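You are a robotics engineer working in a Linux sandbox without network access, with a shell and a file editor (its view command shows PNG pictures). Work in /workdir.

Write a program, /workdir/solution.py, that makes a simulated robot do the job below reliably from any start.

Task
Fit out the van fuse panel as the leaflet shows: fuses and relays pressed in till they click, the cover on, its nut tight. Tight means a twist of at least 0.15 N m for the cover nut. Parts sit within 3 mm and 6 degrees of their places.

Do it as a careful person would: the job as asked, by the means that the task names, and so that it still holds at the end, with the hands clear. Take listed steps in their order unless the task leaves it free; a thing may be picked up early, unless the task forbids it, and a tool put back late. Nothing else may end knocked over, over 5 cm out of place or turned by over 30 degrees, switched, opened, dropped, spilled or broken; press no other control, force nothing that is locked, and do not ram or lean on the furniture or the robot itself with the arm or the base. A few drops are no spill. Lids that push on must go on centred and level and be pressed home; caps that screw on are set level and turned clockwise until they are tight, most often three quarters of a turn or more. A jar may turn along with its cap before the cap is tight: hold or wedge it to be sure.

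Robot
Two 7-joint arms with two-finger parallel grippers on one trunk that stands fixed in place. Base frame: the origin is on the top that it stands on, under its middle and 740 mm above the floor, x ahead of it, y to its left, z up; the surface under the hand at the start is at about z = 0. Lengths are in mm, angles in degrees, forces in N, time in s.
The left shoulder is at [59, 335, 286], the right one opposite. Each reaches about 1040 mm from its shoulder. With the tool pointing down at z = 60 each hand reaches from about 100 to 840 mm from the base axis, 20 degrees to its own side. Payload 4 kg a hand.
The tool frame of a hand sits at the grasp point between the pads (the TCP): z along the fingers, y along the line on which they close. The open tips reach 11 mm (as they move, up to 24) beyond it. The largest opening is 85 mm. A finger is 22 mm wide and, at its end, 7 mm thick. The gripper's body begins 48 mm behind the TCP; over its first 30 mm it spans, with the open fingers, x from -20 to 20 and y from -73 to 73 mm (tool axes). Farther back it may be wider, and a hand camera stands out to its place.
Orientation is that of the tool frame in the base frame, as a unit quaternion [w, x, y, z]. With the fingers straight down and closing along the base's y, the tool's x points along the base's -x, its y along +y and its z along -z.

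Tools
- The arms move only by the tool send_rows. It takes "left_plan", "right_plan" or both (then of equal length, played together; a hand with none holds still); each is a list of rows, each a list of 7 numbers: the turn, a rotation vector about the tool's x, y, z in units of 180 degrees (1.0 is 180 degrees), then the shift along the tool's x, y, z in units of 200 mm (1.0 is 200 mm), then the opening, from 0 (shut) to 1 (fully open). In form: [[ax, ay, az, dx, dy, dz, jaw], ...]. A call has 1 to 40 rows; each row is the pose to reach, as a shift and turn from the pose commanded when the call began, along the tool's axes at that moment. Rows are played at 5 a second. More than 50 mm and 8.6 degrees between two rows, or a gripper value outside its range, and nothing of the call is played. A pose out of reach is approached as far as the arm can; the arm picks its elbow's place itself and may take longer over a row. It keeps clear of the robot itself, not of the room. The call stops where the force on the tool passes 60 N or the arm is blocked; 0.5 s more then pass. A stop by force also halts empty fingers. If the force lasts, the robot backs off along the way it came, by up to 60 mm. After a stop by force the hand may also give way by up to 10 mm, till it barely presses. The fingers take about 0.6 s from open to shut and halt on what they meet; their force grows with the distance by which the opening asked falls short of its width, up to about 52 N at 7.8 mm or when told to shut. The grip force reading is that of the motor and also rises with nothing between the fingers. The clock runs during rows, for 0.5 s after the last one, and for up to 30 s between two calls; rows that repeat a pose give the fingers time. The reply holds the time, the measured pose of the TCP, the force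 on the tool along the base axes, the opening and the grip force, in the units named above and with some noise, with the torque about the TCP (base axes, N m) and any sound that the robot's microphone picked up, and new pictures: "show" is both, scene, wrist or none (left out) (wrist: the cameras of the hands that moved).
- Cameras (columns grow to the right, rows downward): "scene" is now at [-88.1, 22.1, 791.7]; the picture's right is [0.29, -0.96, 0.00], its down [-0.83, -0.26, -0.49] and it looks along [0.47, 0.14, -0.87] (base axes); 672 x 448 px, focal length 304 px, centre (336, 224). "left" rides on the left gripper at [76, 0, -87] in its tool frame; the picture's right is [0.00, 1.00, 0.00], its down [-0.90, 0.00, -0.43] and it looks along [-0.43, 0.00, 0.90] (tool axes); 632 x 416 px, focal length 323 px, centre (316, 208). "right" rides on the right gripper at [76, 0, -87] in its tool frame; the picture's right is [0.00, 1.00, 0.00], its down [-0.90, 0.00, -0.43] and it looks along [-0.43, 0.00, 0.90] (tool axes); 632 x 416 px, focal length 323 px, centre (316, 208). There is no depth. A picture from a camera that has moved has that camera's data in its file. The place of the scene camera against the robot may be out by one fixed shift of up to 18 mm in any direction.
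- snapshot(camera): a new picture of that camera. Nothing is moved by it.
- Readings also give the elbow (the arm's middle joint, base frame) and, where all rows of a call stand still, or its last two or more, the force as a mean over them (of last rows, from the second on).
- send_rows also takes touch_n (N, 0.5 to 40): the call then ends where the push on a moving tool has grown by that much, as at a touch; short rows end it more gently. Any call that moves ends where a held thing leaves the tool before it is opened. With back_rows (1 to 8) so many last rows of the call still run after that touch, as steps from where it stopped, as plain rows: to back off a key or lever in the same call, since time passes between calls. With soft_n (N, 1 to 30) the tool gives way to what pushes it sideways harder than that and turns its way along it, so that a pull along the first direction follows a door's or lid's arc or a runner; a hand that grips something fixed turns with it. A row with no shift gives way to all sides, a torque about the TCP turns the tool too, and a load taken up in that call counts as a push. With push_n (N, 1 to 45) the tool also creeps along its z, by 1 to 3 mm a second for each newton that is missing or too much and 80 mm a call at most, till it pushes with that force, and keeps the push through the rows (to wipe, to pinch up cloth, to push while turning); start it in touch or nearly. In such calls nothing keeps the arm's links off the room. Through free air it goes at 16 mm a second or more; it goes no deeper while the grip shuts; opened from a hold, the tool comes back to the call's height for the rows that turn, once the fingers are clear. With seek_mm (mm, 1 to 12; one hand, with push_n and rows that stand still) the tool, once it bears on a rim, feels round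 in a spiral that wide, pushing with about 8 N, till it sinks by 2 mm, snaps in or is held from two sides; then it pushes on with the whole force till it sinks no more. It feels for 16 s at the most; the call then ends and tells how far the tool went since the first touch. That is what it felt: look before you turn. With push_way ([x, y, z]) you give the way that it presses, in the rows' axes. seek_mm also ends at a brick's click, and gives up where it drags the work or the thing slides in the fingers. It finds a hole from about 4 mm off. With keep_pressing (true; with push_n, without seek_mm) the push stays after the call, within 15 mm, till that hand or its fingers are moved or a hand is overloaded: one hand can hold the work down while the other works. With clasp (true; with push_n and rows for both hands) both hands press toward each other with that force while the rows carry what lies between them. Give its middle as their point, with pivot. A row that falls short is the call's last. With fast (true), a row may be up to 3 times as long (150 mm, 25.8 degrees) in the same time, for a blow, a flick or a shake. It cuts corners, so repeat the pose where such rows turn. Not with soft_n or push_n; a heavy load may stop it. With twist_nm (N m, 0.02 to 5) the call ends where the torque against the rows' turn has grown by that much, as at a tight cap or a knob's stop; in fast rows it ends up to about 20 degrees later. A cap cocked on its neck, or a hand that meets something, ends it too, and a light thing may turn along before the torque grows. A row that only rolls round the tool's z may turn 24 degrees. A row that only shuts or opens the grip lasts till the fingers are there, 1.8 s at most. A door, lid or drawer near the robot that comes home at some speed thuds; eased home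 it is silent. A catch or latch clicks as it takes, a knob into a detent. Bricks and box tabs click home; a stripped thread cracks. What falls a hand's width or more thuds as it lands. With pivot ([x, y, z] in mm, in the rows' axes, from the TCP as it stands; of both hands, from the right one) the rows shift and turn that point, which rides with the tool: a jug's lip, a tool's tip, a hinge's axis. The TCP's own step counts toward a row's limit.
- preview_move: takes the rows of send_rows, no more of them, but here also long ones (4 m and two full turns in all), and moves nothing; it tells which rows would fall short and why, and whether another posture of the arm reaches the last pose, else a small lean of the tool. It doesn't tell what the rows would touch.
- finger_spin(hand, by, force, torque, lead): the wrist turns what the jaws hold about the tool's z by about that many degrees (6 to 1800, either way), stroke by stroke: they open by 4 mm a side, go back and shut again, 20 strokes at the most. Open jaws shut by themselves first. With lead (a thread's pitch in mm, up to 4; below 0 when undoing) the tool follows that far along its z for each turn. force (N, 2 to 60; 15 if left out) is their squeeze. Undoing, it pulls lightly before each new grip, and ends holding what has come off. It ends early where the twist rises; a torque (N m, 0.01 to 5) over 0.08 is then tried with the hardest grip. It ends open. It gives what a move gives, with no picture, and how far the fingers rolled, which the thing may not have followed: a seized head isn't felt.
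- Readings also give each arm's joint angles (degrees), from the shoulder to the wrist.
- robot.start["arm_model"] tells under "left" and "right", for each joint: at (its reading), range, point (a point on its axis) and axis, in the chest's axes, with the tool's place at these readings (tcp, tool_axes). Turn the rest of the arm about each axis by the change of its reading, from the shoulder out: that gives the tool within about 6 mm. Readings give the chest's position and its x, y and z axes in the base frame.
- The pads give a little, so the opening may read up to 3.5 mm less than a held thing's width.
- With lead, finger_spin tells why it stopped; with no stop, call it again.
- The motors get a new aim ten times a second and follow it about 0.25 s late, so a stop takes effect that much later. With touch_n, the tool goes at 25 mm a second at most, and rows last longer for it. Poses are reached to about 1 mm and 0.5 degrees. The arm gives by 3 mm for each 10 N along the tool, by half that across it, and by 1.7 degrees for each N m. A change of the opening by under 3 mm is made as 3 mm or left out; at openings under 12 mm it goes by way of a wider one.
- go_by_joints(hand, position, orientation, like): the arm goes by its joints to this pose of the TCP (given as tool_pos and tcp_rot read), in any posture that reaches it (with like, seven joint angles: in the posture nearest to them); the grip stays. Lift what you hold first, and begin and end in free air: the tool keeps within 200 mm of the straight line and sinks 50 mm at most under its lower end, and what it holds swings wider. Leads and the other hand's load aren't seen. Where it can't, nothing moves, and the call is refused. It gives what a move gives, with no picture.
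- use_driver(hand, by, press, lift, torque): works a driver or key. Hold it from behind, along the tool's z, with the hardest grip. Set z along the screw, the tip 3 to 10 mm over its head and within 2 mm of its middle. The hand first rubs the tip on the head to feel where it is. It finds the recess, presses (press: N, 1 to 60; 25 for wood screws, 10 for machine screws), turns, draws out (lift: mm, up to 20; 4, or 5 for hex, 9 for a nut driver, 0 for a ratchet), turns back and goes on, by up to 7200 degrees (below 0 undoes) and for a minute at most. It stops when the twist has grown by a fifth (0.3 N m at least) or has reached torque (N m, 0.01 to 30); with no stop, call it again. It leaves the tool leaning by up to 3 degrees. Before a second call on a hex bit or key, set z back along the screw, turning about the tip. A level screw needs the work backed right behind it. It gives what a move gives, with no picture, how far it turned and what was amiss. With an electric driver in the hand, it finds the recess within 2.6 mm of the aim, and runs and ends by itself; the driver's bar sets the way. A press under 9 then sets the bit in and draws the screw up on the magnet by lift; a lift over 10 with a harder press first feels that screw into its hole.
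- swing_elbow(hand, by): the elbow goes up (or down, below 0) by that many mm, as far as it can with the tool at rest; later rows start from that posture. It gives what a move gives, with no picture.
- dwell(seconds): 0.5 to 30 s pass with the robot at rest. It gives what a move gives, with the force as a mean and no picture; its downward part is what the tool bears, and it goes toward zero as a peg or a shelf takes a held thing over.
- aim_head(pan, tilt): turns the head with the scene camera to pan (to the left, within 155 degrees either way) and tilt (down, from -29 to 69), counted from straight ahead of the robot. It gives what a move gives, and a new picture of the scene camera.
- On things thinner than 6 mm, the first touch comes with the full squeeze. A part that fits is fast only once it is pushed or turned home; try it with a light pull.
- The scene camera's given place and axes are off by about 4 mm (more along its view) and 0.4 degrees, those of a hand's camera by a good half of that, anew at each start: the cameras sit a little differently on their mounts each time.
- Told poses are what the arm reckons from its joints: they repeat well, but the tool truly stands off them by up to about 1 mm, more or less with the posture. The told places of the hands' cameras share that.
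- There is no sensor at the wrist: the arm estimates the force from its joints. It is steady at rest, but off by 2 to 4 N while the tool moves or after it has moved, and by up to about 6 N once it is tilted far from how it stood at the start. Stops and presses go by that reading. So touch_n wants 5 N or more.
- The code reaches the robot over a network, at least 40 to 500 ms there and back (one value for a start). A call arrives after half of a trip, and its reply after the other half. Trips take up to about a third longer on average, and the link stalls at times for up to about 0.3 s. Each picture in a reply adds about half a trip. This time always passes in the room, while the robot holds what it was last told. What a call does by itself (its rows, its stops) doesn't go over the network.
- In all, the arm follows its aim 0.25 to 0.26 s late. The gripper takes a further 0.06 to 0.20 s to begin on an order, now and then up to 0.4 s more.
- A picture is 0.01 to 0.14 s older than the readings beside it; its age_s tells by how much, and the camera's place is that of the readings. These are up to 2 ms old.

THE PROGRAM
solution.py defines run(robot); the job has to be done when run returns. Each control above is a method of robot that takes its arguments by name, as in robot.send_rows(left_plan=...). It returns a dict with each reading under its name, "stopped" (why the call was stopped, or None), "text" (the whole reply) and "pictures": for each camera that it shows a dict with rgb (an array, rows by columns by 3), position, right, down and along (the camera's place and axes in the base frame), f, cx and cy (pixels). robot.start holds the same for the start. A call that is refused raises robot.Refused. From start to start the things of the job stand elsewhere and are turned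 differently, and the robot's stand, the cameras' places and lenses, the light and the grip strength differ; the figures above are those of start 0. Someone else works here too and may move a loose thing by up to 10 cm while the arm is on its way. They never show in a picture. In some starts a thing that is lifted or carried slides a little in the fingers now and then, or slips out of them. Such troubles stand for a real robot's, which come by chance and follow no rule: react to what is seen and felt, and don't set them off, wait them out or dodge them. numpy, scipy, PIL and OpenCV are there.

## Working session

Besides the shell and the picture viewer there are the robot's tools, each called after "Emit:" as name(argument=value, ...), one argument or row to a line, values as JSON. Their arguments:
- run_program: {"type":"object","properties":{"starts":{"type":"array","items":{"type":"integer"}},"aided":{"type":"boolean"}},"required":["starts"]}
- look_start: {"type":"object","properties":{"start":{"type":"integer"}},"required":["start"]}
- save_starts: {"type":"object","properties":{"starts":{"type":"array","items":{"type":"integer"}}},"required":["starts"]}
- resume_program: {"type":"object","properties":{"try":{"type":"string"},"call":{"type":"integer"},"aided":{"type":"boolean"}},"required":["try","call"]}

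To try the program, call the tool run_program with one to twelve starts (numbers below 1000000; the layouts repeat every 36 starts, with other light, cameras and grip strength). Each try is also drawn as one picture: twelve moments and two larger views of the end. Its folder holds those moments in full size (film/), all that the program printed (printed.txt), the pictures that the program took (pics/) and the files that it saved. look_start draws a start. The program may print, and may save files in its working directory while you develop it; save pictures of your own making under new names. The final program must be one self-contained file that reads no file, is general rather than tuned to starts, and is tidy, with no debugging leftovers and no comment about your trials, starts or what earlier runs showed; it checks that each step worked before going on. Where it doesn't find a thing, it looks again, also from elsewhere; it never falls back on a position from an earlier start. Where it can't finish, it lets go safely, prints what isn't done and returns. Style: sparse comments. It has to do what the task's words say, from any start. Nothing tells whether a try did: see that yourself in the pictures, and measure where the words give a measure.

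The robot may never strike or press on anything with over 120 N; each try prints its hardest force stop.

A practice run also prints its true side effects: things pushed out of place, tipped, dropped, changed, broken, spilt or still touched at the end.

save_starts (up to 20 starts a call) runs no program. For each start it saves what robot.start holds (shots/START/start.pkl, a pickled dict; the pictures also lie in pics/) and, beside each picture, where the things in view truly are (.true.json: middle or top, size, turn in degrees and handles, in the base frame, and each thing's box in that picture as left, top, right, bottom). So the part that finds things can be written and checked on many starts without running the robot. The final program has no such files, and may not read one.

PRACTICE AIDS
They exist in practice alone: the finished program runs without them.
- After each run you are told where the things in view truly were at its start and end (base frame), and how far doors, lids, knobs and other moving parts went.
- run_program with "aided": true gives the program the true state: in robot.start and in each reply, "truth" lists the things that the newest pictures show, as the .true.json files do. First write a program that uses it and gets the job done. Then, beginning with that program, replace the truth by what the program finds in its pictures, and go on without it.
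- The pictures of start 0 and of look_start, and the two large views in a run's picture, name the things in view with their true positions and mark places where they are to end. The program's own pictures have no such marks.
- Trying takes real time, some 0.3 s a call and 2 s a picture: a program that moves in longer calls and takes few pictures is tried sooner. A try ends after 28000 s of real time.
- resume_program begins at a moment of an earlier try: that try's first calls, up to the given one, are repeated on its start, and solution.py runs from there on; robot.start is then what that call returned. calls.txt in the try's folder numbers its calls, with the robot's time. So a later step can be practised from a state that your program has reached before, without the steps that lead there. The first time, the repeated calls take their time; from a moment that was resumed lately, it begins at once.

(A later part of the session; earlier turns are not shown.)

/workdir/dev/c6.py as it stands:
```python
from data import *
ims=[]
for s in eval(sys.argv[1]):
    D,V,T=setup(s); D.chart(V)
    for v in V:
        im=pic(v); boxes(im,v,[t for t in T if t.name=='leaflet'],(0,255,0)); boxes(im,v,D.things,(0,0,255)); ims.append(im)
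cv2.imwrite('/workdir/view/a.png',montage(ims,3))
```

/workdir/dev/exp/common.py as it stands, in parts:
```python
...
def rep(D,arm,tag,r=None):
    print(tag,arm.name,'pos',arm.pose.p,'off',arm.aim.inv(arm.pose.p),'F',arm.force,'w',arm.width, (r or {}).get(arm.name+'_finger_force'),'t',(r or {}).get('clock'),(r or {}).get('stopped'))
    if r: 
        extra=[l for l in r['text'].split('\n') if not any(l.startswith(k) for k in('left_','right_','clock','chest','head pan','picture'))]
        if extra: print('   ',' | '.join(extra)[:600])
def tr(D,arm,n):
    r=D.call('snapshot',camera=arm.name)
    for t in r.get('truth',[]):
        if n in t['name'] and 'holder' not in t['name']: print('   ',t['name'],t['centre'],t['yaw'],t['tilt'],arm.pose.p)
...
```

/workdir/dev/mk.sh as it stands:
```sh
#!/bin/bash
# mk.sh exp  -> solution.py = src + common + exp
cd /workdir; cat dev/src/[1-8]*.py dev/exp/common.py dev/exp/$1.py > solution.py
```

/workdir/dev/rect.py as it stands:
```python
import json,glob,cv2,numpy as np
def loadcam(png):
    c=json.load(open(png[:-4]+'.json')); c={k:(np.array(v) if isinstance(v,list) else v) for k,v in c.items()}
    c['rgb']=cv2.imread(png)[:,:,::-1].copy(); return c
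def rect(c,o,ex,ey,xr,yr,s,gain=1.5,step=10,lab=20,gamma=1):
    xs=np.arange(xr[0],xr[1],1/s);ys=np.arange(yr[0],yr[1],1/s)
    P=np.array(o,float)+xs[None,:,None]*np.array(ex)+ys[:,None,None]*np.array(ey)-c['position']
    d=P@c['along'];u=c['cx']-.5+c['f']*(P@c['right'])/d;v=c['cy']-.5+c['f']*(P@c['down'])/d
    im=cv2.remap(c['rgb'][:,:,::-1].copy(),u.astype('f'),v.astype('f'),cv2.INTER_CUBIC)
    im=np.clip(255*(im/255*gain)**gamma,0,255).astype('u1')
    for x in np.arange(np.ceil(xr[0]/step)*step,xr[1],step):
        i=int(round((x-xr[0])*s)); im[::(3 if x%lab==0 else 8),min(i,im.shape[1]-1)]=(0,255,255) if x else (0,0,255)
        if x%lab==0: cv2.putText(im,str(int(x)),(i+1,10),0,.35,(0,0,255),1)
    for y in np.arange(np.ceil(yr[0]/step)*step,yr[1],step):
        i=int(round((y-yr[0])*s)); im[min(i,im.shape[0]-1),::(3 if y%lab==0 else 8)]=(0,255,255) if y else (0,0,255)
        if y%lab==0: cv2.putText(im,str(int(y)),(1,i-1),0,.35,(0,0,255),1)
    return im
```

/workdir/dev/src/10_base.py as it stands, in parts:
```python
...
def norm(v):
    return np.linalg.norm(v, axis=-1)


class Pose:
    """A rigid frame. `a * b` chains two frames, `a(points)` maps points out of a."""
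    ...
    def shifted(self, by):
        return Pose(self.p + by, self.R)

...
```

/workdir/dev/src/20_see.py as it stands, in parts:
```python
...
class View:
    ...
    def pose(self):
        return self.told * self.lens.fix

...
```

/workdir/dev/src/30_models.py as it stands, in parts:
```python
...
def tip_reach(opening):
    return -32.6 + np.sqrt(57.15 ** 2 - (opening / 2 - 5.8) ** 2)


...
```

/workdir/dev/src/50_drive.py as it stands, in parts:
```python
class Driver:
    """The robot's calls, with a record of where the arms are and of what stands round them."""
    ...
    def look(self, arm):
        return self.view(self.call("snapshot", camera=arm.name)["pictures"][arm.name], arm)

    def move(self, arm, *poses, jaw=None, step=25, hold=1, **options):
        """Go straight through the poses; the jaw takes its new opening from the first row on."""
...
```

```bash
cd /workdir/dev; cat exp/common.py dl.py show.py mont.py; cat exp/e2.py; ls ../shots | tr '\n' ' '; ls ../runs; cat ../shots/3/pics/000_scene.true.json | head -c 1500
```

```text
import pickle
np.set_printoptions(precision=2, suppress=True, linewidth=200)
def true_thing(t):
    n=t["name"]; c=np.array(t["centre"]); d=turn(Z,t["yaw"])@X
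    if "holder" in n:
        m=FUSE_HOLDER if "fuse" in n else RELAY_HOLDER
        return Thing(n,m,flat(c[0],c[1],t["yaw"]),9,1)
    if n=="fuse cover": return Thing("cover",COVER,flat(c[0],c[1],t["yaw"],c[2]-18),9,1)
    if n=="cover nut": return Thing("nut",NUT,flat(c[0],c[1],0,c[2]),9,1)
    if n=="leaflet": return Thing(n,LEAFLET,flat(c[0],c[1],t["yaw"]),9,1)
    m=RELAY if "relay" in n else FUSE; n="relay" if "relay" in n else n
    mid=m.boxes[1].half[2]
    if t["tilt"]<45: return Thing(n,m,flat(c[0],c[1],t["yaw"],c[2]+mid),9,1)
    p=c-d*mid; p[2]=m.body.half[0]
    return Thing(n,m,frame(p,-d,np.cross(-d,Z)),9,1)
def postures(D,arm,poses,opening=None,near=None,without=(),fingers=True,other=True):
    Q,_=arm.chain.postures(poses[:1])
    if not len(Q): return None
    room=D.room(without); o=D.other(arm); ob=o.balls(o.q)[0] if other else None
    good=posture_gap(arm,Q,room,ob,opening,fingers=fingers)>12
    cur=Q; slack=arm.chain.slack(Q)
    for p in poses[1:]:
        cur,ok=arm.chain.settle(cur,p.p,p.R); good&=ok&(posture_gap(arm,cur,room,ob,opening,fingers=False)>8); slack=np.minimum(slack,arm.chain.slack(cur))
    if not good.any(): return None
    cost=np.abs(Q-(arm.q if near is None else near)).max(1)+3*np.maximum(0,20-slack)+0.1*np.abs(Q-arm.q).sum(1)
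    cost[~good]=1e9
    return Q[cost.argmin()],cost.min()
def rep(D,arm,tag,r=None):
    print(tag,arm.name,'pos',arm.pose.p,'off',arm.aim.inv(arm.pose.p),'F',arm.force,'w',arm.width, (r or {}).get(arm.name+'_finger_force'),'t',(r or {}).get('clock'),(r or {}).get('stopped'))
    if r: 
        extra=[l for l in r['text'].split('\n') if not any(l.startswith(k) for k in('left_','right_','clock','chest','head pan','picture'))]
        if extra: print('   ',' | '.join(extra)[:600])
def tr(D,arm,n):
    r=D.call('snapshot',camera=arm.name)
    for t in r.get('truth',[]):
        if n in t['name'] and 'holder' not in t['name']: print('   ',t['name'],t['centre'],t['yaw'],t['tilt'],arm.pose.p)
def best(D,arm,options,opening=None):
    res=[(postures(D,arm,ps,opening),ps) for ps in options]
    res=[(q[1],k,q[0],ps) for k,(q,ps) in enumerate(res) if q]
    return min(res)[1:]
import glob,json,pickle,sys,os
sys.path.insert(0,'/workdir/dev')
from mont import montage
from rect import loadcam,rect
for _f in sorted(glob.glob('/workdir/dev/src/*.py')): exec(compile(open(_f).read(),_f,'exec'))
np.set_printoptions(precision=2,suppress=True,linewidth=200)
def draw(view,items,s=2,gain=1.5,crop=None,col=(0,0,255)):
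    im=cv2.resize(np.clip(view.rgb[:,:,::-1]*gain,0,255).astype('u1'),None,fx=s,fy=s,interpolation=cv2.INTER_CUBIC)
    al=[]
    for shape,pose in items:
        seen,_=shape.visible(pose.inv(view.pose.p)); P=pose(shape.points[seen]);
        uv=(view.project(P)+.5)*s-.5; al.append(uv)
        for u,v in uv:
            if 0<=u<im.shape[1]-1 and 0<=v<im.shape[0]-1: im[int(round(v)),int(round(u))]=col; im[int(round(v))+0,int(round(u))+(s>2)]=col
    if crop:
        c=np.vstack(al).mean(0).astype(int) if len(np.vstack(al)) else (0,0)
        im=cv2.getRectSubPix(im,(crop,crop),(float(c[0]),float(c[1])))
    return im
import sys,glob;sys.path.insert(0,'/workdir/dev')
from mont import *
# show.py run cols gain idx...
run=glob.glob(f'/workdir/runs/{sys.argv[1]}*')[0];cols=int(sys.argv[2]);gain=float(sys.argv[3])
f=sorted(glob.glob(run+'/pics/*.png'),key=lambda s:int(s.split('/')[-1].split('_')[0]))
idx=eval('np.r_['+sys.argv[4]+']') if len(sys.argv)>4 else range(3,len(f))
f=[f[i] for i in idx if i<len(f)]
ims=[cv2.convertScaleAbs(cv2.imread(x),alpha=gain) for x in f]
cv2.imwrite('/workdir/view/a.png',montage(ims,cols,[f"{i}:{x.split('/')[-1][:-4]}" for i,x in zip(idx,f)]))
import sys,cv2,numpy as np
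def montage(ims,cols,labels=None):
    h=max(i.shape[0] for i in ims);w=max(i.shape[1] for i in ims)
    rows=(len(ims)+cols-1)//cols
    M=np.zeros((rows*h,cols*w,3),np.uint8)
    for k,i in enumerate(ims):
        r,c=divmod(k,cols);M[r*h:r*h+i.shape[0],c*w:c*w+i.shape[1]]=i
        if labels: cv2.putText(M,str(labels[k]),(c*w+5,r*h+22),0,0.7,(0,255,255),2)
    return M
def run(robot):
    D=Driver(robot); L,R=D.arms
    S=Pose((195,-98,65.5),np.diag([-1,1,-1])); R.jaw=0; R.aim=S.shifted(Z*22)
    def tr(r):
        for t in r.get('truth',[]):
            if 'red' in t['name']: print('   ',t)
    for off in ((0,3,0),(0,2,0),(0,1.2,0),(0,-1.2,0),(0,-2,0),(3,0,0),(2,0,0),(1,0,0),(-1,0,0),(-2,0,0),(-3,0,0),(0,0,0)):
        P=S.shifted(off)
        D.move(R,P.shifted(Z*32),step=15); D.move(R,P.shifted(Z*20),step=15)
        r=D.move(R,P.shifted(Z*-1),step=2,touch_n=6,hold=0); print(off,'height',R.pose.p-S.p,R.force,r['stopped'] and r['stopped'][:40], [l for l in r['text'].split('\n') if 'sound' in l or 'click' in l])
        if any(off): r=D.move(R,P.shifted(Z*20),step=15)
    D.look(R)
    for f in (10,20,30,40):
        r=D.move(R,hold=7,push_n=f); rep(D,R,'push %d'%f,r); R.aim=R.pose; print(r['right_mean force'] if 'right_mean force' in r else '')
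    print(r['text'])
    r=D.call('snapshot',camera='right'); tr(r)
    r=D.move(R,jaw=14,hold=3); rep(D,R,'open',r)
    r=D.move(R,R.pose.shifted(Z*50)); r=D.call('snapshot',camera='right'); tr(r)
0 1 10 11 12 13 14 15 16 17 18 19 2 20 21 22 23 24 25 26 27 28 29 3 30 31 32 33 34 35 4 5 6 7 8 9 003_start1
004_start3
005_start3
006_start3
007_start3
008_start3
009_start3
010_start3
011_start3
012_start3
013_start3
014_start3
015_start3
{"time_s": 0.0, "things": [{"name": "fuse cover", "centre": [336.0, -214.0, 18.0], "size": [280.0, 56.0, 36.0], "yaw": 110.0, "tilt": 0, "foot_top_z": [0.0, 36.0], "box": [348, 189, 451, 248]}, {"name": "green fuse", "centre": [293.0, 184.0, 5.0], "size": [9.0, 29.0, 34.0], "yaw": -173.0, "tilt": 90, "foot_top_z": [0.0, 9.0], "box": [244, 238, 256, 252]}, {"name": "yellow fuse", "centre": [69.0, -61.0, 5.0], "size": [9.0, 29.0, 34.0], "yaw": 3.0, "tilt": 90, "foot_top_z": [0.0, 9.0], "box": [347, 317, 360, 334]}, {"name": "orange fuse", "centre": [407.0, 178.0, 5.0], "size": [9.0, 29.0, 34.0], "yaw": 135.0, "tilt": 90, "foot_top_z": [0.0, 9.0], "box": [247, 200, 262, 214]}, {"name": "red fuse", "centre": [326.0, 27.0, 5.0], "size": [9.0, 29.0, 34.0], "yaw": 119.0, "tilt": 90, "foot_top_z": [0.0, 9.0], "box": [302, 222, 318, 236]}, {"name": "blue fuse", "centre": [392.0, 24.0, 5.0], "size": [9.0, 29.0, 34.0], "yaw": -134.0, "tilt": 90, "foot_top_z": [0.0, 9.0], "box": [302, 201, 318, 215]}, {"name": "plug-in relay", "centre": [221.0, -321.0, 14.0], "size": [28.0, 28.0, 36.0], "yaw": -167.0, "tilt": 90, "foot_top_z": [0.0, 28.0], "box": [440, 245, 457, 263]}, {"name": "cover nut", "centre": [227.0, 182.0, 7.0], "size": [25.0, 25.0, 14.0], "yaw": -46.0, "tilt": 0, "foot_top_z": [0.0, 14.0], "box": [244, 263, 255, 274]}, {"name": "leaflet", "centre":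 [581.0, -92.0, 133.0], "size": [420.0, 193.0, 265.0], "yaw": -97.0, "tilt": 0, "foot_top_z": [0.0, 265.0], "box": [262, 61, 435, 18
```

```bash
cd /workdir/dev; python3 c6.py 0,2,3
```

```text
(no output)
```

View /workdir/view/a.png

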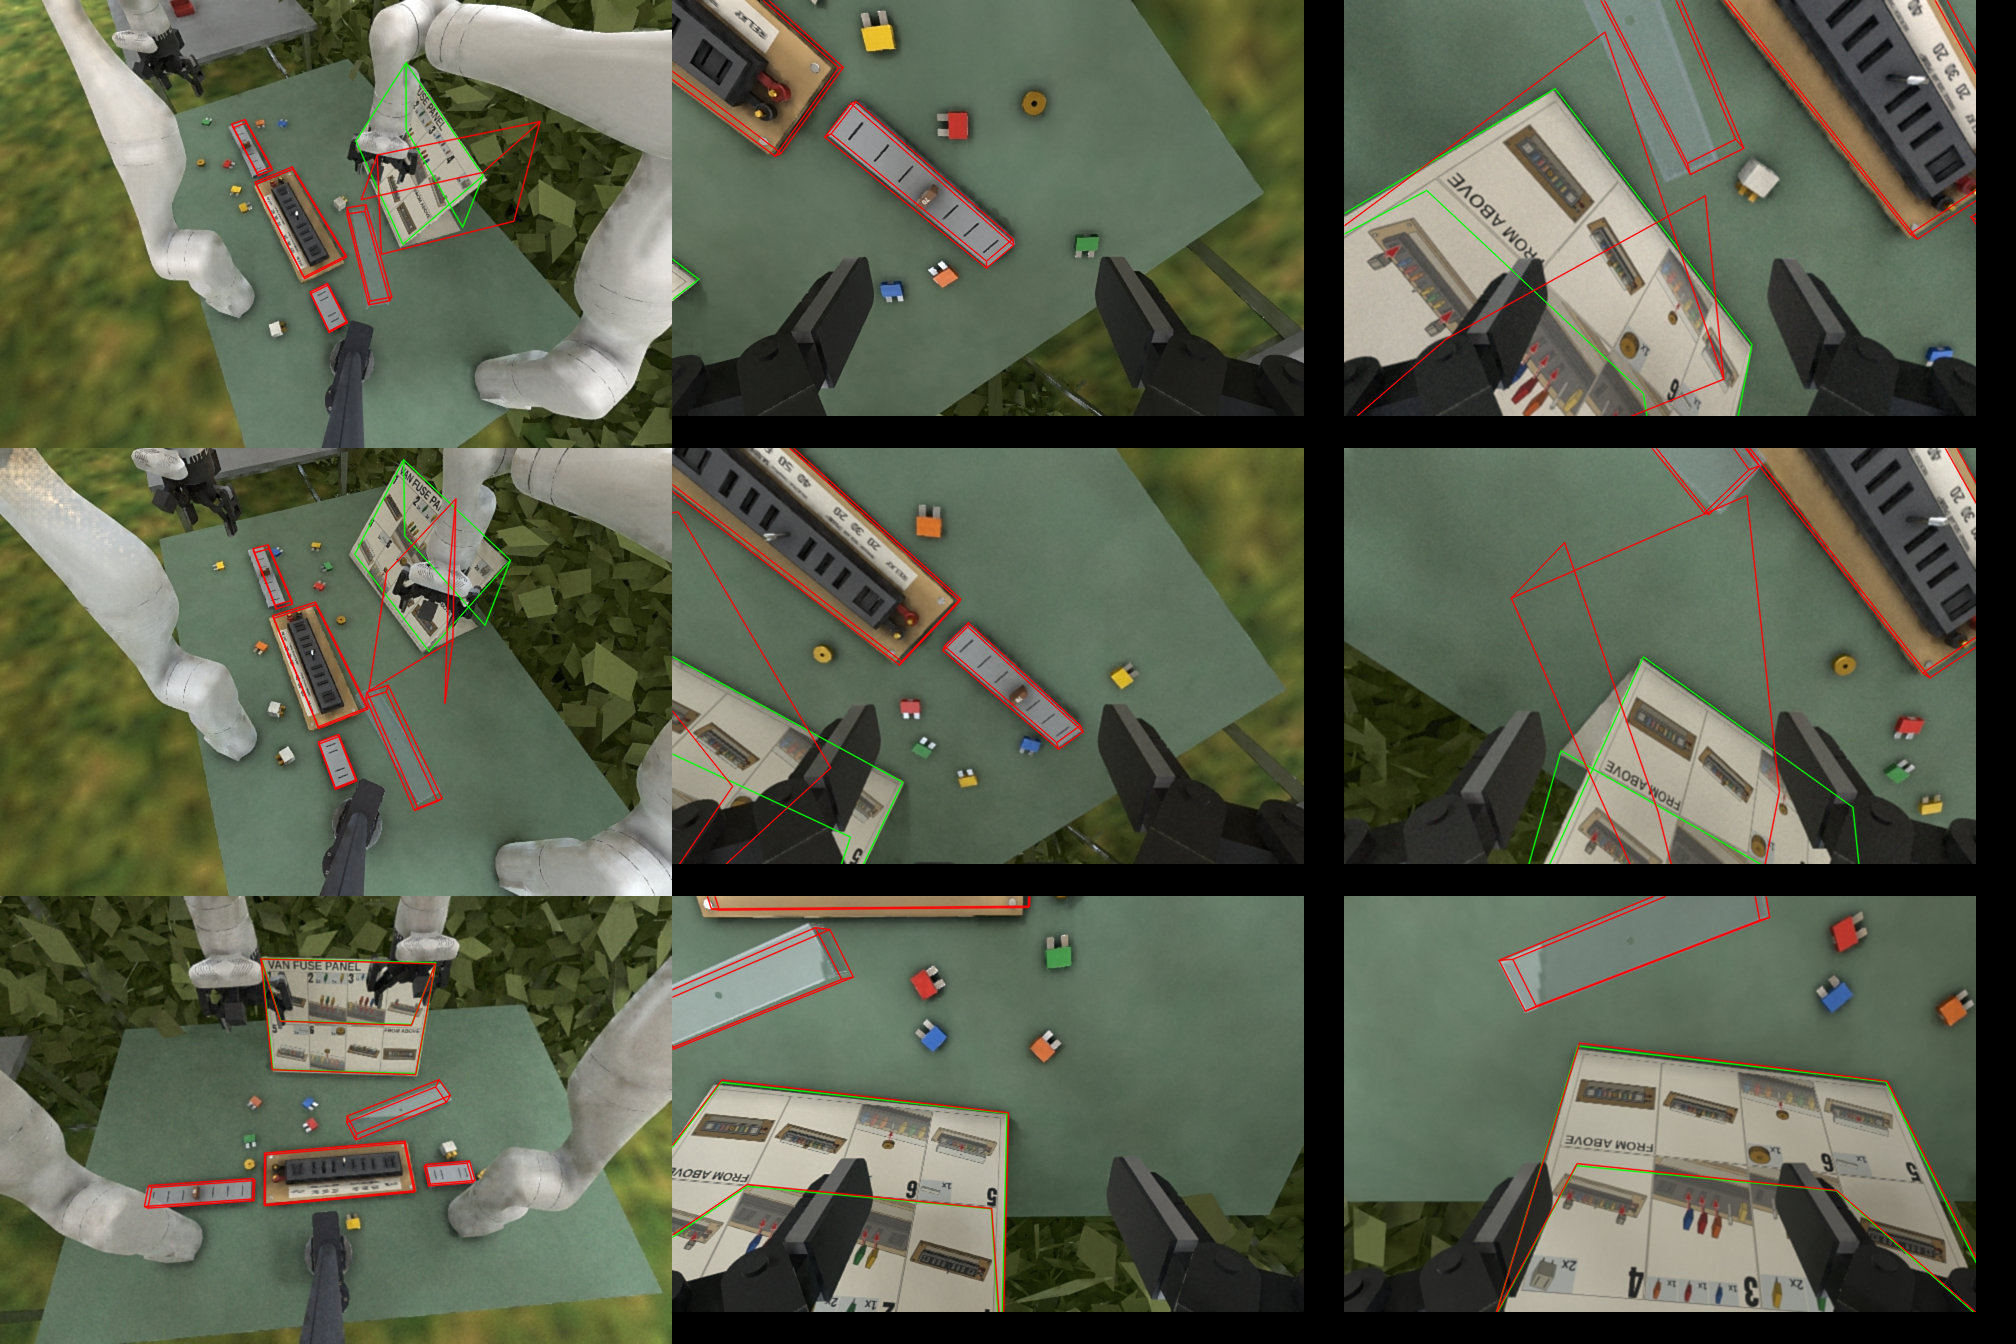

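```bash
cd /workdir/dev; cat > exp/e6.py <<'EOF'
def run(robot):
    D=Driver(robot); L,R=D.arms
    S=Pose((195,-98,65.5),np.diag([-1,1,-1])); R.jaw=0; R.aim=S.shifted(Z*22)
    P=S.shifted((0,24,0))
    D.move(R,S.shifted(Z*50),P.shifted(Z*50),step=15)
    D.look(R)
    D.move(R,P.shifted(Z*19),step=8)
    r=D.move(R,hold=4,push_n=35,seek_mm=4); rep(D,R,'seek',r); R.aim=R.pose
    for j in (12,15,18,21):
        r=D.move(R,jaw=j,hold=4); rep(D,R,'open %d'%j,r)
        if norm(R.force[:2])>12: break
    D.look(R)
    r=D.move(R,jaw=14,hold=4); rep(D,R,'14',r)
    r=D.move(R,R.pose.shifted(Z*70),step=10); rep(D,R,'up',r)
    tr(D,R,'red')
    D.move(R,Pose((195,-5,135),S.R),jaw=0)
    for depth in (2,4,7,10,15,20,26,32,37,40):
        z=78-depth+tip_reach(0)
        D.move(R,Pose((195,-5,R.aim.p[2]),S.R),Pose((195,-5,z),S.R),step=15)
        f0=R.force.copy()
        r=D.move(R,Pose((195,-44,z),S.R),step=1.3,touch_n=5,hold=0)
        print('depth',depth,'back',round(R.pose.p[1]+50-3,1),'F',R.force-f0,'w',R.width,R.pose.p,(r['stopped'] or '')[:50])
        D.move(R,Pose((195,-5,z),S.R),step=15)
EOF
./mk.sh e6
```

```text
(no output)
```

Emit:
resume_program(
  try="010_start3",
  call=37,
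  aided=true,
)

```text
start 3: the program ran to its end; ended at 167 s after 43 calls; force stops 0; side effects: none; picture: runs/016_start3/film.png
truly, at the start (base frame, mm): fuse cover middle [336.0, -214.0, 18.0], turned 110.0 degrees; green fuse middle [293.0, 184.0, 5.0], turned -173.0 degrees; yellow fuse middle [69.0, -61.0, 5.0], turned 3.0 degrees; orange fuse middle [407.0, 178.0, 5.0], turned 135.0 degrees; red fuse middle [326.0, 27.0, 5.0], turned 119.0 degrees; blue fuse middle [392.0, 24.0, 5.0], turned -134.0 degrees; plug-in relay middle [221.0, -321.0, 14.0], turned -167.0 degrees; cover nut middle [227.0, 182.0, 7.0], turned -46.0 degrees; leaflet middle [581.0, -92.0, 133.0], turned -97.0 degrees; brown fuse middle [160.0, 300.0, 20.0], turned -90.0 degrees; relay holder middle [160.0, -310.0, 8.0], turned -90.0 degrees; fuse holder middle [160.0, 300.0, 8.0], turned -90.0 degrees
truly, at the end (base frame, mm): fuse cover middle [336.0, -214.0, 18.0], turned 110.0 degrees; green fuse middle [293.0, 184.0, 5.0], turned -173.0 degrees; yellow fuse middle [69.0, -61.0, 5.0], turned 3.0 degrees; orange fuse middle [407.0, 178.0, 5.0], turned 135.0 degrees; red fuse middle [195.0, -74.0, 34.0], turned 91.0 degrees; blue fuse middle [392.0, 24.0, 5.0], turned -134.0 degrees; plug-in relay middle [221.0, -321.0, 14.0], turned -167.0 degrees; cover nut middle [227.0, 182.0, 7.0], turned -46.0 degrees; brown fuse middle [160.0, 300.0, 20.0], turned -90.0 degrees; fuse holder middle [160.0, 300.0, 8.0], turned -90.0 degrees; relay holder middle [160.0, -310.0, 8.0], turned -90.0 degrees; leaflet middle [581.0, -92.0, 133.0], turned -97.0 degrees
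seek right pos [193.7 -73.7  66.1] off [ 1.3  0.3 18.4] F [-2.6  0.3  9.5] w 8.8 55.7 t 67.3 None
    right joints allow a turn about the tool's z of: [360.0, -140.0] | the right tool went since the first touch: [-0.7, 0.3, 0.1]
open 12 right pos [193.8 -73.8  66.1] off [-0.1 -0.1  0. ] F [ 0.6  1.9 -0.2] w 11.6 0.1 t 69.5 None
    right joints allow a turn about the tool's z of: [360.0, -140.0]
open 15 right pos [193.7 -74.4  66. ] off [ 0.01 -0.7   0.11] F [-0.4 -0.2 -0.3] w 14.5 0.0 t 71.2 None
    right joints allow a turn about the tool's z of: [360.0, -140.0]
open 18 right pos [193.6 -75.6  65.8] off [ 0.12 -1.9   0.31] F [-0.1 -4.3  1. ] w 16.8 0.1 t 72.8 None
    right joints allow a turn about the tool's z of: [360.0, -140.0]
open 21 right pos [193.6 -77.5  66.1] off [0. 0. 0.] F [-0.5 -3.3  1.5] w 20.7 0.0 t 74.9 None
    right joints allow a turn about the tool's z of: [360.0, -140.0]
14 right pos [194.  -75.6  65.8] off [-0.42  1.9   0.29] F [ 0.8  0.9 -0.3] w 13.9 0.0 t 77.0 None
    right joints allow a turn about the tool's z of: [360.0, -140.0]
up right pos [194.4 -72.4 132.7] off [0. 0. 0.] F [ 1.   1.3 -1.3] w 13.9 0.0 t 79.2 None
    right joints allow a turn about the tool's z of: [350.0, -150.0]
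    red fuse [195.0, -74.0, 34.0] 91.0 0 [194.4 -72.4 132.7]
depth 2 back 5.0 F [ 0.9  2.  -2.2] w 0.0 [196.  -42.  100.9] stopped in row 30 (right hand): the force on the t
depth 4 back 6.0 F [ 0.   3.9 -0.6] w 0.0 [196.1 -41.   98.2] stopped in row 30 (right hand): the force on the t
depth 7 back 6.9 F [-0.6  1.5 -1.9] w 0.0 [195.6 -40.1  96.2] stopped in row 29 (right hand): the force on the t
depth 10 back 11.8 F [ 0.3  0.7 -0.4] w 0.0 [195.9 -35.2  92.2] stopped in row 26 (right hand): the force on the t
depth 15 back 12.6 F [ 0.1  3.2 -1.8] w 0.0 [195.7 -34.4  87.2] stopped in row 25 (right hand): the force on the t
depth 20 back 12.7 F [ 0.3  2.4 -1.5] w 0.0 [195.9 -34.3  82.1] stopped in row 25 (right hand): the force on the t
depth 26 back 12.5 F [-1.   2.3 -0.7] w 0.0 [196.  -34.5  76.1] stopped in row 25 (right hand): the force on the t
depth 32 back 13.0 F [-0.9  1.6 -2. ] w 0.0 [195.9 -34.   70.6] stopped in row 26 (right hand): the force on the t
depth 37 back 13.4 F [ 0.1  0.8 -1.4] w 0.0 [196.2 -33.6  65.4] stopped in row 25 (right hand): the force on the t
depth 40 back 13.7 F [-0.4  2.6 -0.6] w 0.0 [196.  -33.3  63.3] stopped in row 25 (right hand): the force on the t
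```

```bash
cd /workdir/runs; tail -50 016_start3/calls.txt | cut -c1-260 | head -14; grep -n -i -B1 -A1 "snap\b" 01[1-5]_start3/printed.txt | cut -c1-330 | head -40; cat ../dev/exp/e3.py
```

```text
31 38.7 s go_by_joints
32 40.7 s go_by_joints
33 42.0 s go_by_joints
34 43.0 s go_by_joints
35 43.1 s snapshot
36 44.9 s send_rows
37 45.0 s snapshot
38 46.7 s send_rows
39 46.9 s snapshot
40 48.6 s send_rows
41 67.3 s send_rows
42 69.5 s send_rows
43 71.2 s send_rows
44 72.8 s send_rows
011_start3/printed.txt-16-push 20 right pos [194.4 -97.6  65.7] off [0.08 0.1  5.5 ] F [-1.2 -1.4 17.6] w 8.8 55.8 t 110.5 None
011_start3/printed.txt:17:    right joints allow a turn about the tool's z of: [360.0, -140.0] | heard: snap
011_start3/printed.txt-18-[-1.3, -1.04, 15.68]
--
012_start3/printed.txt-32- right pos [193.5 -97.3  65.5] off [0. 0. 0.] F [0.1 0.1 2. ] w 8.8 55.7 t 107.4 stopped in row 5 (right hand): it sank and bears again, or is held from two sides; the commanded pose is now the measured one
012_start3/printed.txt:33:    right joints allow a turn about the tool's z of: [360.0, -140.0] | the right tool went since the first touch: [0.8, -1.1, -11.9] | heard: snap | stopped in row 5 (right hand): it sank and bears again, or is held from two sides; the commanded pose is now the measured one
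012_start3/printed.txt-34-    [195.0, -98.0, 34.0] 90.0 1 [193.5 -97.3  65.5]
def run(robot):
    D=Driver(robot); L,R=D.arms
    S=Pose((193.8,-98,65.5),np.diag([-1,1,-1])); R.jaw=0; R.aim=S.shifted(Z*22)
    def tr():
        r=D.call('snapshot',camera='right')
        for t in r.get('truth',[]):
            if 'red' in t['name']: print('   ',t['centre'],t['yaw'],t['tilt'],R.pose.p)
    offs=((0,1.6,0),(1.6,0,0),(-1.6,-1.6,0),(0,-2.5,0),(2.5,1.5,0),(-1.5,1.5,0))
    for k,off in enumerate(offs):
        P=S.shifted(off)
        D.move(R,P.shifted(Z*32),step=15); r0=D.move(R,P.shifted(Z*19),step=15)
        r=D.move(R,hold=4,push_n=8 if k<len(offs)-1 else 35,seek_mm=4); print(off,'height',R.pose.p-S.p,R.force,r['clock']-r0['clock'],r['stopped']); rep(D,R,'',r)
        R.aim=R.pose
        if k<len(offs)-1: r=D.move(R,R.pose.shifted(Z*16),step=5); rep(D,R,'out',r)
        tr()
    r=D.move(R,jaw=14,hold=3); rep(D,R,'open',r)
    r=D.move(R,R.pose.shifted(Z*50)); tr()
```

```bash
cd /workdir/dev; cat > exp/e7.py <<'EOF'
def run(robot):
    D=Driver(robot); L,R=D.arms
    print(robot.start['text'])
    R.jaw=0; R.aim=R.pose
    r=D.move(R,hold=1); rep(D,R,'rest',r); 
    home=R.pose
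    for f in (20,40):
        r=D.move(R,hold=7,push_n=f); rep(D,R,'push %d'%f,r); R.aim=R.pose
    r=D.move(R,hold=2); rep(D,R,'rest',r); 
    home=R.pose
    for h in (1,2,3,4,5,6,8,10,13,16):
        r=D.move(R,home.shifted(Z*h),hold=3); rep(D,R,'pull %d'%h,r); print(R.pose.p[2]-home.p[2], r.get('right_mean force'))
    for h in (12,10,8,7,6,5,4,3,2,1,0,-1,-2,-3,-4):
        r=D.move(R,home.shifted(Z*h),hold=3); rep(D,R,'down %d'%h,r); print(R.pose.p[2]-home.p[2], r.get('right_mean force'))
    tr(D,R,'red')
EOF
./mk.sh e7
```

```text
(no output)
```

Emit:
resume_program(
  try="016_start3",
  call=41,
  aided=true,
)

```text
start 3: the program ran to its end; ended at 111 s after 30 calls; force stops 0; side effects: fp fuse4 is still touched; picture: runs/017_start3/film.png
truly, at the start (base frame, mm): fuse cover middle [336.0, -214.0, 18.0], turned 110.0 degrees; green fuse middle [293.0, 184.0, 5.0], turned -173.0 degrees; yellow fuse middle [69.0, -61.0, 5.0], turned 3.0 degrees; orange fuse middle [407.0, 178.0, 5.0], turned 135.0 degrees; red fuse middle [326.0, 27.0, 5.0], turned 119.0 degrees; blue fuse middle [392.0, 24.0, 5.0], turned -134.0 degrees; plug-in relay middle [221.0, -321.0, 14.0], turned -167.0 degrees; cover nut middle [227.0, 182.0, 7.0], turned -46.0 degrees; leaflet middle [581.0, -92.0, 133.0], turned -97.0 degrees; brown fuse middle [160.0, 300.0, 20.0], turned -90.0 degrees; relay holder middle [160.0, -310.0, 8.0], turned -90.0 degrees; fuse holder middle [160.0, 300.0, 8.0], turned -90.0 degrees
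truly, at the end (base frame, mm): fuse cover middle [336.0, -214.0, 18.0], turned 110.0 degrees; green fuse middle [293.0, 184.0, 5.0], turned -173.0 degrees; yellow fuse middle [69.0, -61.0, 5.0], turned 3.0 degrees; orange fuse middle [407.0, 178.0, 5.0], turned 135.0 degrees; red fuse middle [195.0, -74.0, 34.0], turned 90.0 degrees; blue fuse middle [392.0, 24.0, 5.0], turned -134.0 degrees; plug-in relay middle [221.0, -321.0, 14.0], turned -167.0 degrees; cover nut middle [227.0, 182.0, 7.0], turned -46.0 degrees; relay holder middle [160.0, -310.0, 8.0], turned -90.0 degrees; brown fuse middle [160.0, 300.0, 20.0], turned -90.0 degrees; fuse holder middle [160.0, 300.0, 8.0], turned -90.0 degrees; leaflet middle [581.0, -92.0, 133.0], turned -97.0 degrees
] w 8.8 55.5 t 94.3 None
    right joints allow a turn about the tool's z of: [350.0, -140.0]
6.700000000000003 [0.46, 0.99, 1.36]
down 6 right pos [194.  -73.9  71.3] off [-0.19 -0.2   0.31] F [0.3 1.6 0.9] w 8.8 55.5 t 95.8 None
    right joints allow a turn about the tool's z of: [350.0, -140.0]
5.700000000000003 [0.38, 1.55, 0.83]
down 5 right pos [193.9 -73.8  70.1] off [-0.09 -0.1   0.5 ] F [0.3 0.3 1.1] w 8.8 55.6 t 97.2 None
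    right joints allow a turn about the tool's z of: [350.0, -140.0]
4.5 [0.22, 0.4, 1.04]
down 4 right pos [194.1 -73.9  69. ] off [-0.29 -0.2   0.61] F [0.6 0.4 1.2] w 8.8 55.8 t 98.7 None
    right joints allow a turn about the tool's z of: [350.0, -140.0]
3.4000000000000057 [0.56, 0.44, 1.22]
down 3 right pos [194.4 -73.8  68.5] off [-0.6  -0.11  0.11] F [-1.9  0.9  2.5] w 8.8 55.7 t 100.1 None
    right joints allow a turn about the tool's z of: [350.0, -140.0]
2.9000000000000057 [-1.79, 0.8, 2.47]
down 2 right pos [194.3 -73.8  68.5] off [-0.52 -0.11 -0.89] F [-2.1  0.5  4.3] w 8.8 56.0 t 101.5 None
    right joints allow a turn about the tool's z of: [360.0, -140.0]
2.9000000000000057 [-2.1, 0.46, 4.19]
down 1 right pos [194.  -73.6  66.5] off [-0.2  0.1  0.1] F [-2.1  0.4  1.4] w 8.8 55.2 t 103.0 None
    right joints allow a turn about the tool's z of: [360.0, -140.0]
0.9000000000000057 [-2.17, 0.38, 1.51]
down 0 right pos [193.8 -73.8  65.8] off [-0.  -0.1 -0.2] F [-2.7  0.5  1.6] w 8.8 56.0 t 104.4 None
    right joints allow a turn about the tool's z of: [360.0, -140.0]
0.20000000000000284 [-2.62, 0.56, 1.56]
down -1 right pos [193.8 -73.7  65.3] off [-0.01 -0.01 -0.7 ] F [-3.   0.2  4. ] w 8.8 55.6 t 105.9 None
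    right joints allow a turn about the tool's z of: [360.0, -140.0]
-0.29999999999999716 [-2.84, 0.31, 3.62]
down -2 right pos [193.7 -73.7  65.3] off [ 0.07 -0.01 -1.7 ] F [-3.2 -0.3  6.9] w 8.8 55.9 t 107.4 None
    right joints allow a turn about the tool's z of: [360.0, -140.0]
-0.29999999999999716 [-3.22, -0.27, 6.96]
down -3 right pos [193.7 -73.7  65.3] off [ 0.05 -0.02 -2.7 ] F [-3.6 -0.7  9.9] w 8.8 55.6 t 108.8 None
    right joints allow a turn about the tool's z of: [360.0, -140.0]
-0.29999999999999716 [-3.49, -0.77, 9.9]
down -4 right pos [193.7 -73.6  65.3] off [ 0.03  0.07 -3.7 ] F [-3.6 -0.6 12.3] w 8.8 55.3 t 110.3 None
    right joints allow a turn about the tool's z of: [360.0, -140.0]
-0.29999999999999716 [-3.59, -1.23, 13.18]
    red fuse [195.0, -74.0, 34.0] 90.0 0 [193.7 -73.6  65.3]
```

```bash
cd /workdir/runs; cat 017_start3/printed.txt | sed 's/right joints allow a turn about the tool.s z of: [^]]*\]//' | grep -v '^ *$' | cut -c1-220
```

```text
clock: 67.3
left_tool_pos: [330.2, 330.0, 259.8]
left_tcp_rot: [-0.002, 0.002, 1.0, 0.001]
left_wrist_force: [0.0, -0.9, -0.6]
left_mean force: [-0.15, -0.91, -0.39]
left_torque: [0.09, 0.07, -0.14]
left_width: 41.7
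left_finger_force: 0.0
left_joint angles: [-69.3, 37.7, -107.6, 116.0, 36.3, 79.7, 130.1]
left_elbow: [136.9, 571.0, 622.0]
right_tool_pos: [193.7, -73.7, 66.0]
right_tcp_rot: [0.006, -0.004, 1.0, -0.004]
right_wrist_force: [-2.6, 0.3, 9.5]
right_mean force: [0.6, 1.8, 7.66]
right_torque: [0.07, 0.1, 0.0]
right_width: 8.8
right_finger_force: 55.9
right_joint angles: [16.1, 49.6, -72.0, 132.5, 66.4, 53.1, 46.6]
right_elbow: [366.8, -250.8, 563.0]
the right tool went since the first touch: [-0.7, 0.3, 0.1]
chest position: [0.1, 0.1, 285.9]
chest axes: [[1.0, 0.0, 0.0001], [0.0, 1.0, 0.0], [-0.0001, 0.0, 1.0]]
head pan, tilt: [-4.9, 62.2]
rest right pos [193.7 -73.7  66. ] off [0. 0. 0.] F [-2.5  0.4  9.3] w 8.8 55.4 t 68.3 None
push 20 right pos [193.8 -73.6  66. ] off [-0.1  0.1  0. ] F [-2.2 -1.5 18.8] w 8.8 55.3 t 70.6 None
push 40 right pos [193.8 -73.7  65.6] off [ 0.  -0.1  0.4] F [-2.5 -4.8 39.2] w 8.8 55.4 t 72.8 None
rest right pos [193.8 -73.7  65.6] off [0. 0. 0.] F [-2.5 -4.7 39.2] w 8.8 55.5 t 74.0 None
pull 1 right pos [193.8 -73.7  65.5] off [0.02 0.01 1.1 ] F [-3.4 -4.5 37.9] w 8.8 55.4 t 75.5 None
-0.09999999999999432 [-3.02, -4.67, 38.91]
pull 2 right pos [193.9 -73.5  65.5] off [-0.06  0.22  2.1 ] F [-3.7 -3.3 32. ] w 8.8 55.4 t 77.0 None
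-0.09999999999999432 [-3.13, -3.66, 33.2]
pull 3 right pos [193.8 -73.7  65.4] off [0.06 0.03 3.2 ] F [-3.4 -1.1 27.6] w 8.8 55.5 t 78.4 None
-0.19999999999998863 [-3.05, -1.77, 29.7]
pull 4 right pos [193.8 -73.7  65.4] off [0.08 0.03 4.2 ] F [-2.9 -0.2 24.7] w 8.8 56.1 t 79.8 None
-0.19999999999998863 [-2.89, -1.15, 26.72]
pull 5 right pos [193.8 -73.3  65.3] off [0.1  0.44 5.3 ] F [-3.3  0.1 23.2] w 8.8 55.5 t 81.3 None
-0.29999999999999716 [-3.08, -0.28, 23.87]
pull 6 right pos [193.8 -73.3  65.3] off [0.12 0.45 6.3 ] F [-3.3  0.2 19.1] w 8.8 56.0 t 82.7 None
-0.29999999999999716 [-3.15, -0.39, 20.61]
pull 8 right pos [193.8 -73.3  65.3] off [0.16 0.47 8.29] F [-3.4  0.6 14.7] w 8.8 55.8 t 84.2 None
-0.29999999999999716 [-3.37, 0.66, 14.61]
pull 10 right pos [193.9 -73.3  65.3] off [ 0.1   0.48 10.3 ] F [-2.6  1.8  8.9] w 8.8 55.8 t 85.6 None
-0.29999999999999716 [-2.67, 1.74, 8.86]
pull 13 right pos [194.  -74.   65.4] off [0. 0. 0.] F [-2.4  2.2  0.8] w 8.8 55.3 t 87.1 None
-0.19999999999998863 [-2.48, 2.28, 0.89]
pull 16 right pos [194.2 -73.9  81.1] off [-0.39 -0.2   0.51] F [ 0.3  0.6 -0.9] w 8.8 55.9 t 88.5 None
15.5 [0.25, 0.58, -0.53]
down 12 right pos [194.6 -73.9  77.2] off [-0.79 -0.2   0.42] F [-0.6  1.2  0.2] w 8.8 56.0 t 90.0 None
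11.600000000000009 [-0.47, 1.22, 0.18]
down 10 right pos [194.3 -73.8  75.2] off [-0.49 -0.1   0.41] F [-1.4  0.2  1.4] w 8.8 55.1 t 91.4 None
9.600000000000009 [-1.2, 0.27, 1.4]
down 8 right pos [194.3 -73.8  73.5] off [-0.5  -0.1   0.11] F [-0.1  0.4  2. ] w 8.8 55.6 t 92.9 None
7.900000000000006 [0.04, 0.61, 2.09]
down 7 right pos [194.2 -73.8  72.3] off [-0.39 -0.1   0.31] F [0.7 1.  1.3] w 8.8 55.5 t 94.3 None
6.700000000000003 [0.46, 0.99, 1.36]
down 6 right pos [194.  -73.9  71.3] off [-0.19 -0.2   0.31] F [0.3 1.6 0.9] w 8.8 55.5 t 95.8 None
5.700000000000003 [0.38, 1.55, 0.83]
down 5 right pos [193.9 -73.8  70.1] off [-0.09 -0.1   0.5 ] F [0.3 0.3 1.1] w 8.8 55.6 t 97.2 None
4.5 [0.22, 0.4, 1.04]
down 4 right pos [194.1 -73.9  69. ] off [-0.29 -0.2   0.61] F [0.6 0.4 1.2] w 8.8 55.8 t 98.7 None
3.4000000000000057 [0.56, 0.44, 1.22]
down 3 right pos [194.4 -73.8  68.5] off [-0.6  -0.11  0.11] F [-1.9  0.9  2.5] w 8.8 55.7 t 100.1 None
2.9000000000000057 [-1.79, 0.8, 2.47]
down 2 right pos [194.3 -73.8  68.5] off [-0.52 -0.11 -0.89] F [-2.1  0.5  4.3] w 8.8 56.0 t 101.5 None
2.9000000000000057 [-2.1, 0.46, 4.19]
down 1 right pos [194.  -73.6  66.5] off [-0.2  0.1  0.1] F [-2.1  0.4  1.4] w 8.8 55.2 t 103.0 None
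0.9000000000000057 [-2.17, 0.38, 1.51]
down 0 right pos [193.8 -73.8  65.8] off [-0.  -0.1 -0.2] F [-2.7  0.5  1.6] w 8.8 56.0 t 104.4 None
0.20000000000000284 [-2.62, 0.56, 1.56]
down -1 right pos [193.8 -73.7  65.3] off [-0.01 -0.01 -0.7 ] F [-3.   0.2  4. ] w 8.8 55.6 t 105.9 None
-0.29999999999999716 [-2.84, 0.31, 3.62]
down -2 right pos [193.7 -73.7  65.3] off [ 0.07 -0.01 -1.7 ] F [-3.2 -0.3  6.9] w 8.8 55.9 t 107.4 None
-0.29999999999999716 [-3.22, -0.27, 6.96]
down -3 right pos [193.7 -73.7  65.3] off [ 0.05 -0.02 -2.7 ] F [-3.6 -0.7  9.9] w 8.8 55.6 t 108.8 None
-0.29999999999999716 [-3.49, -0.77, 9.9]
down -4 right pos [193.7 -73.6  65.3] off [ 0.03  0.07 -3.7 ] F [-3.6 -0.6 12.3] w 8.8 55.3 t 110.3 None
-0.29999999999999716 [-3.59, -1.23, 13.18]
    red fuse [195.0, -74.0, 34.0] 90.0 0 [193.7 -73.6  65.3]
```

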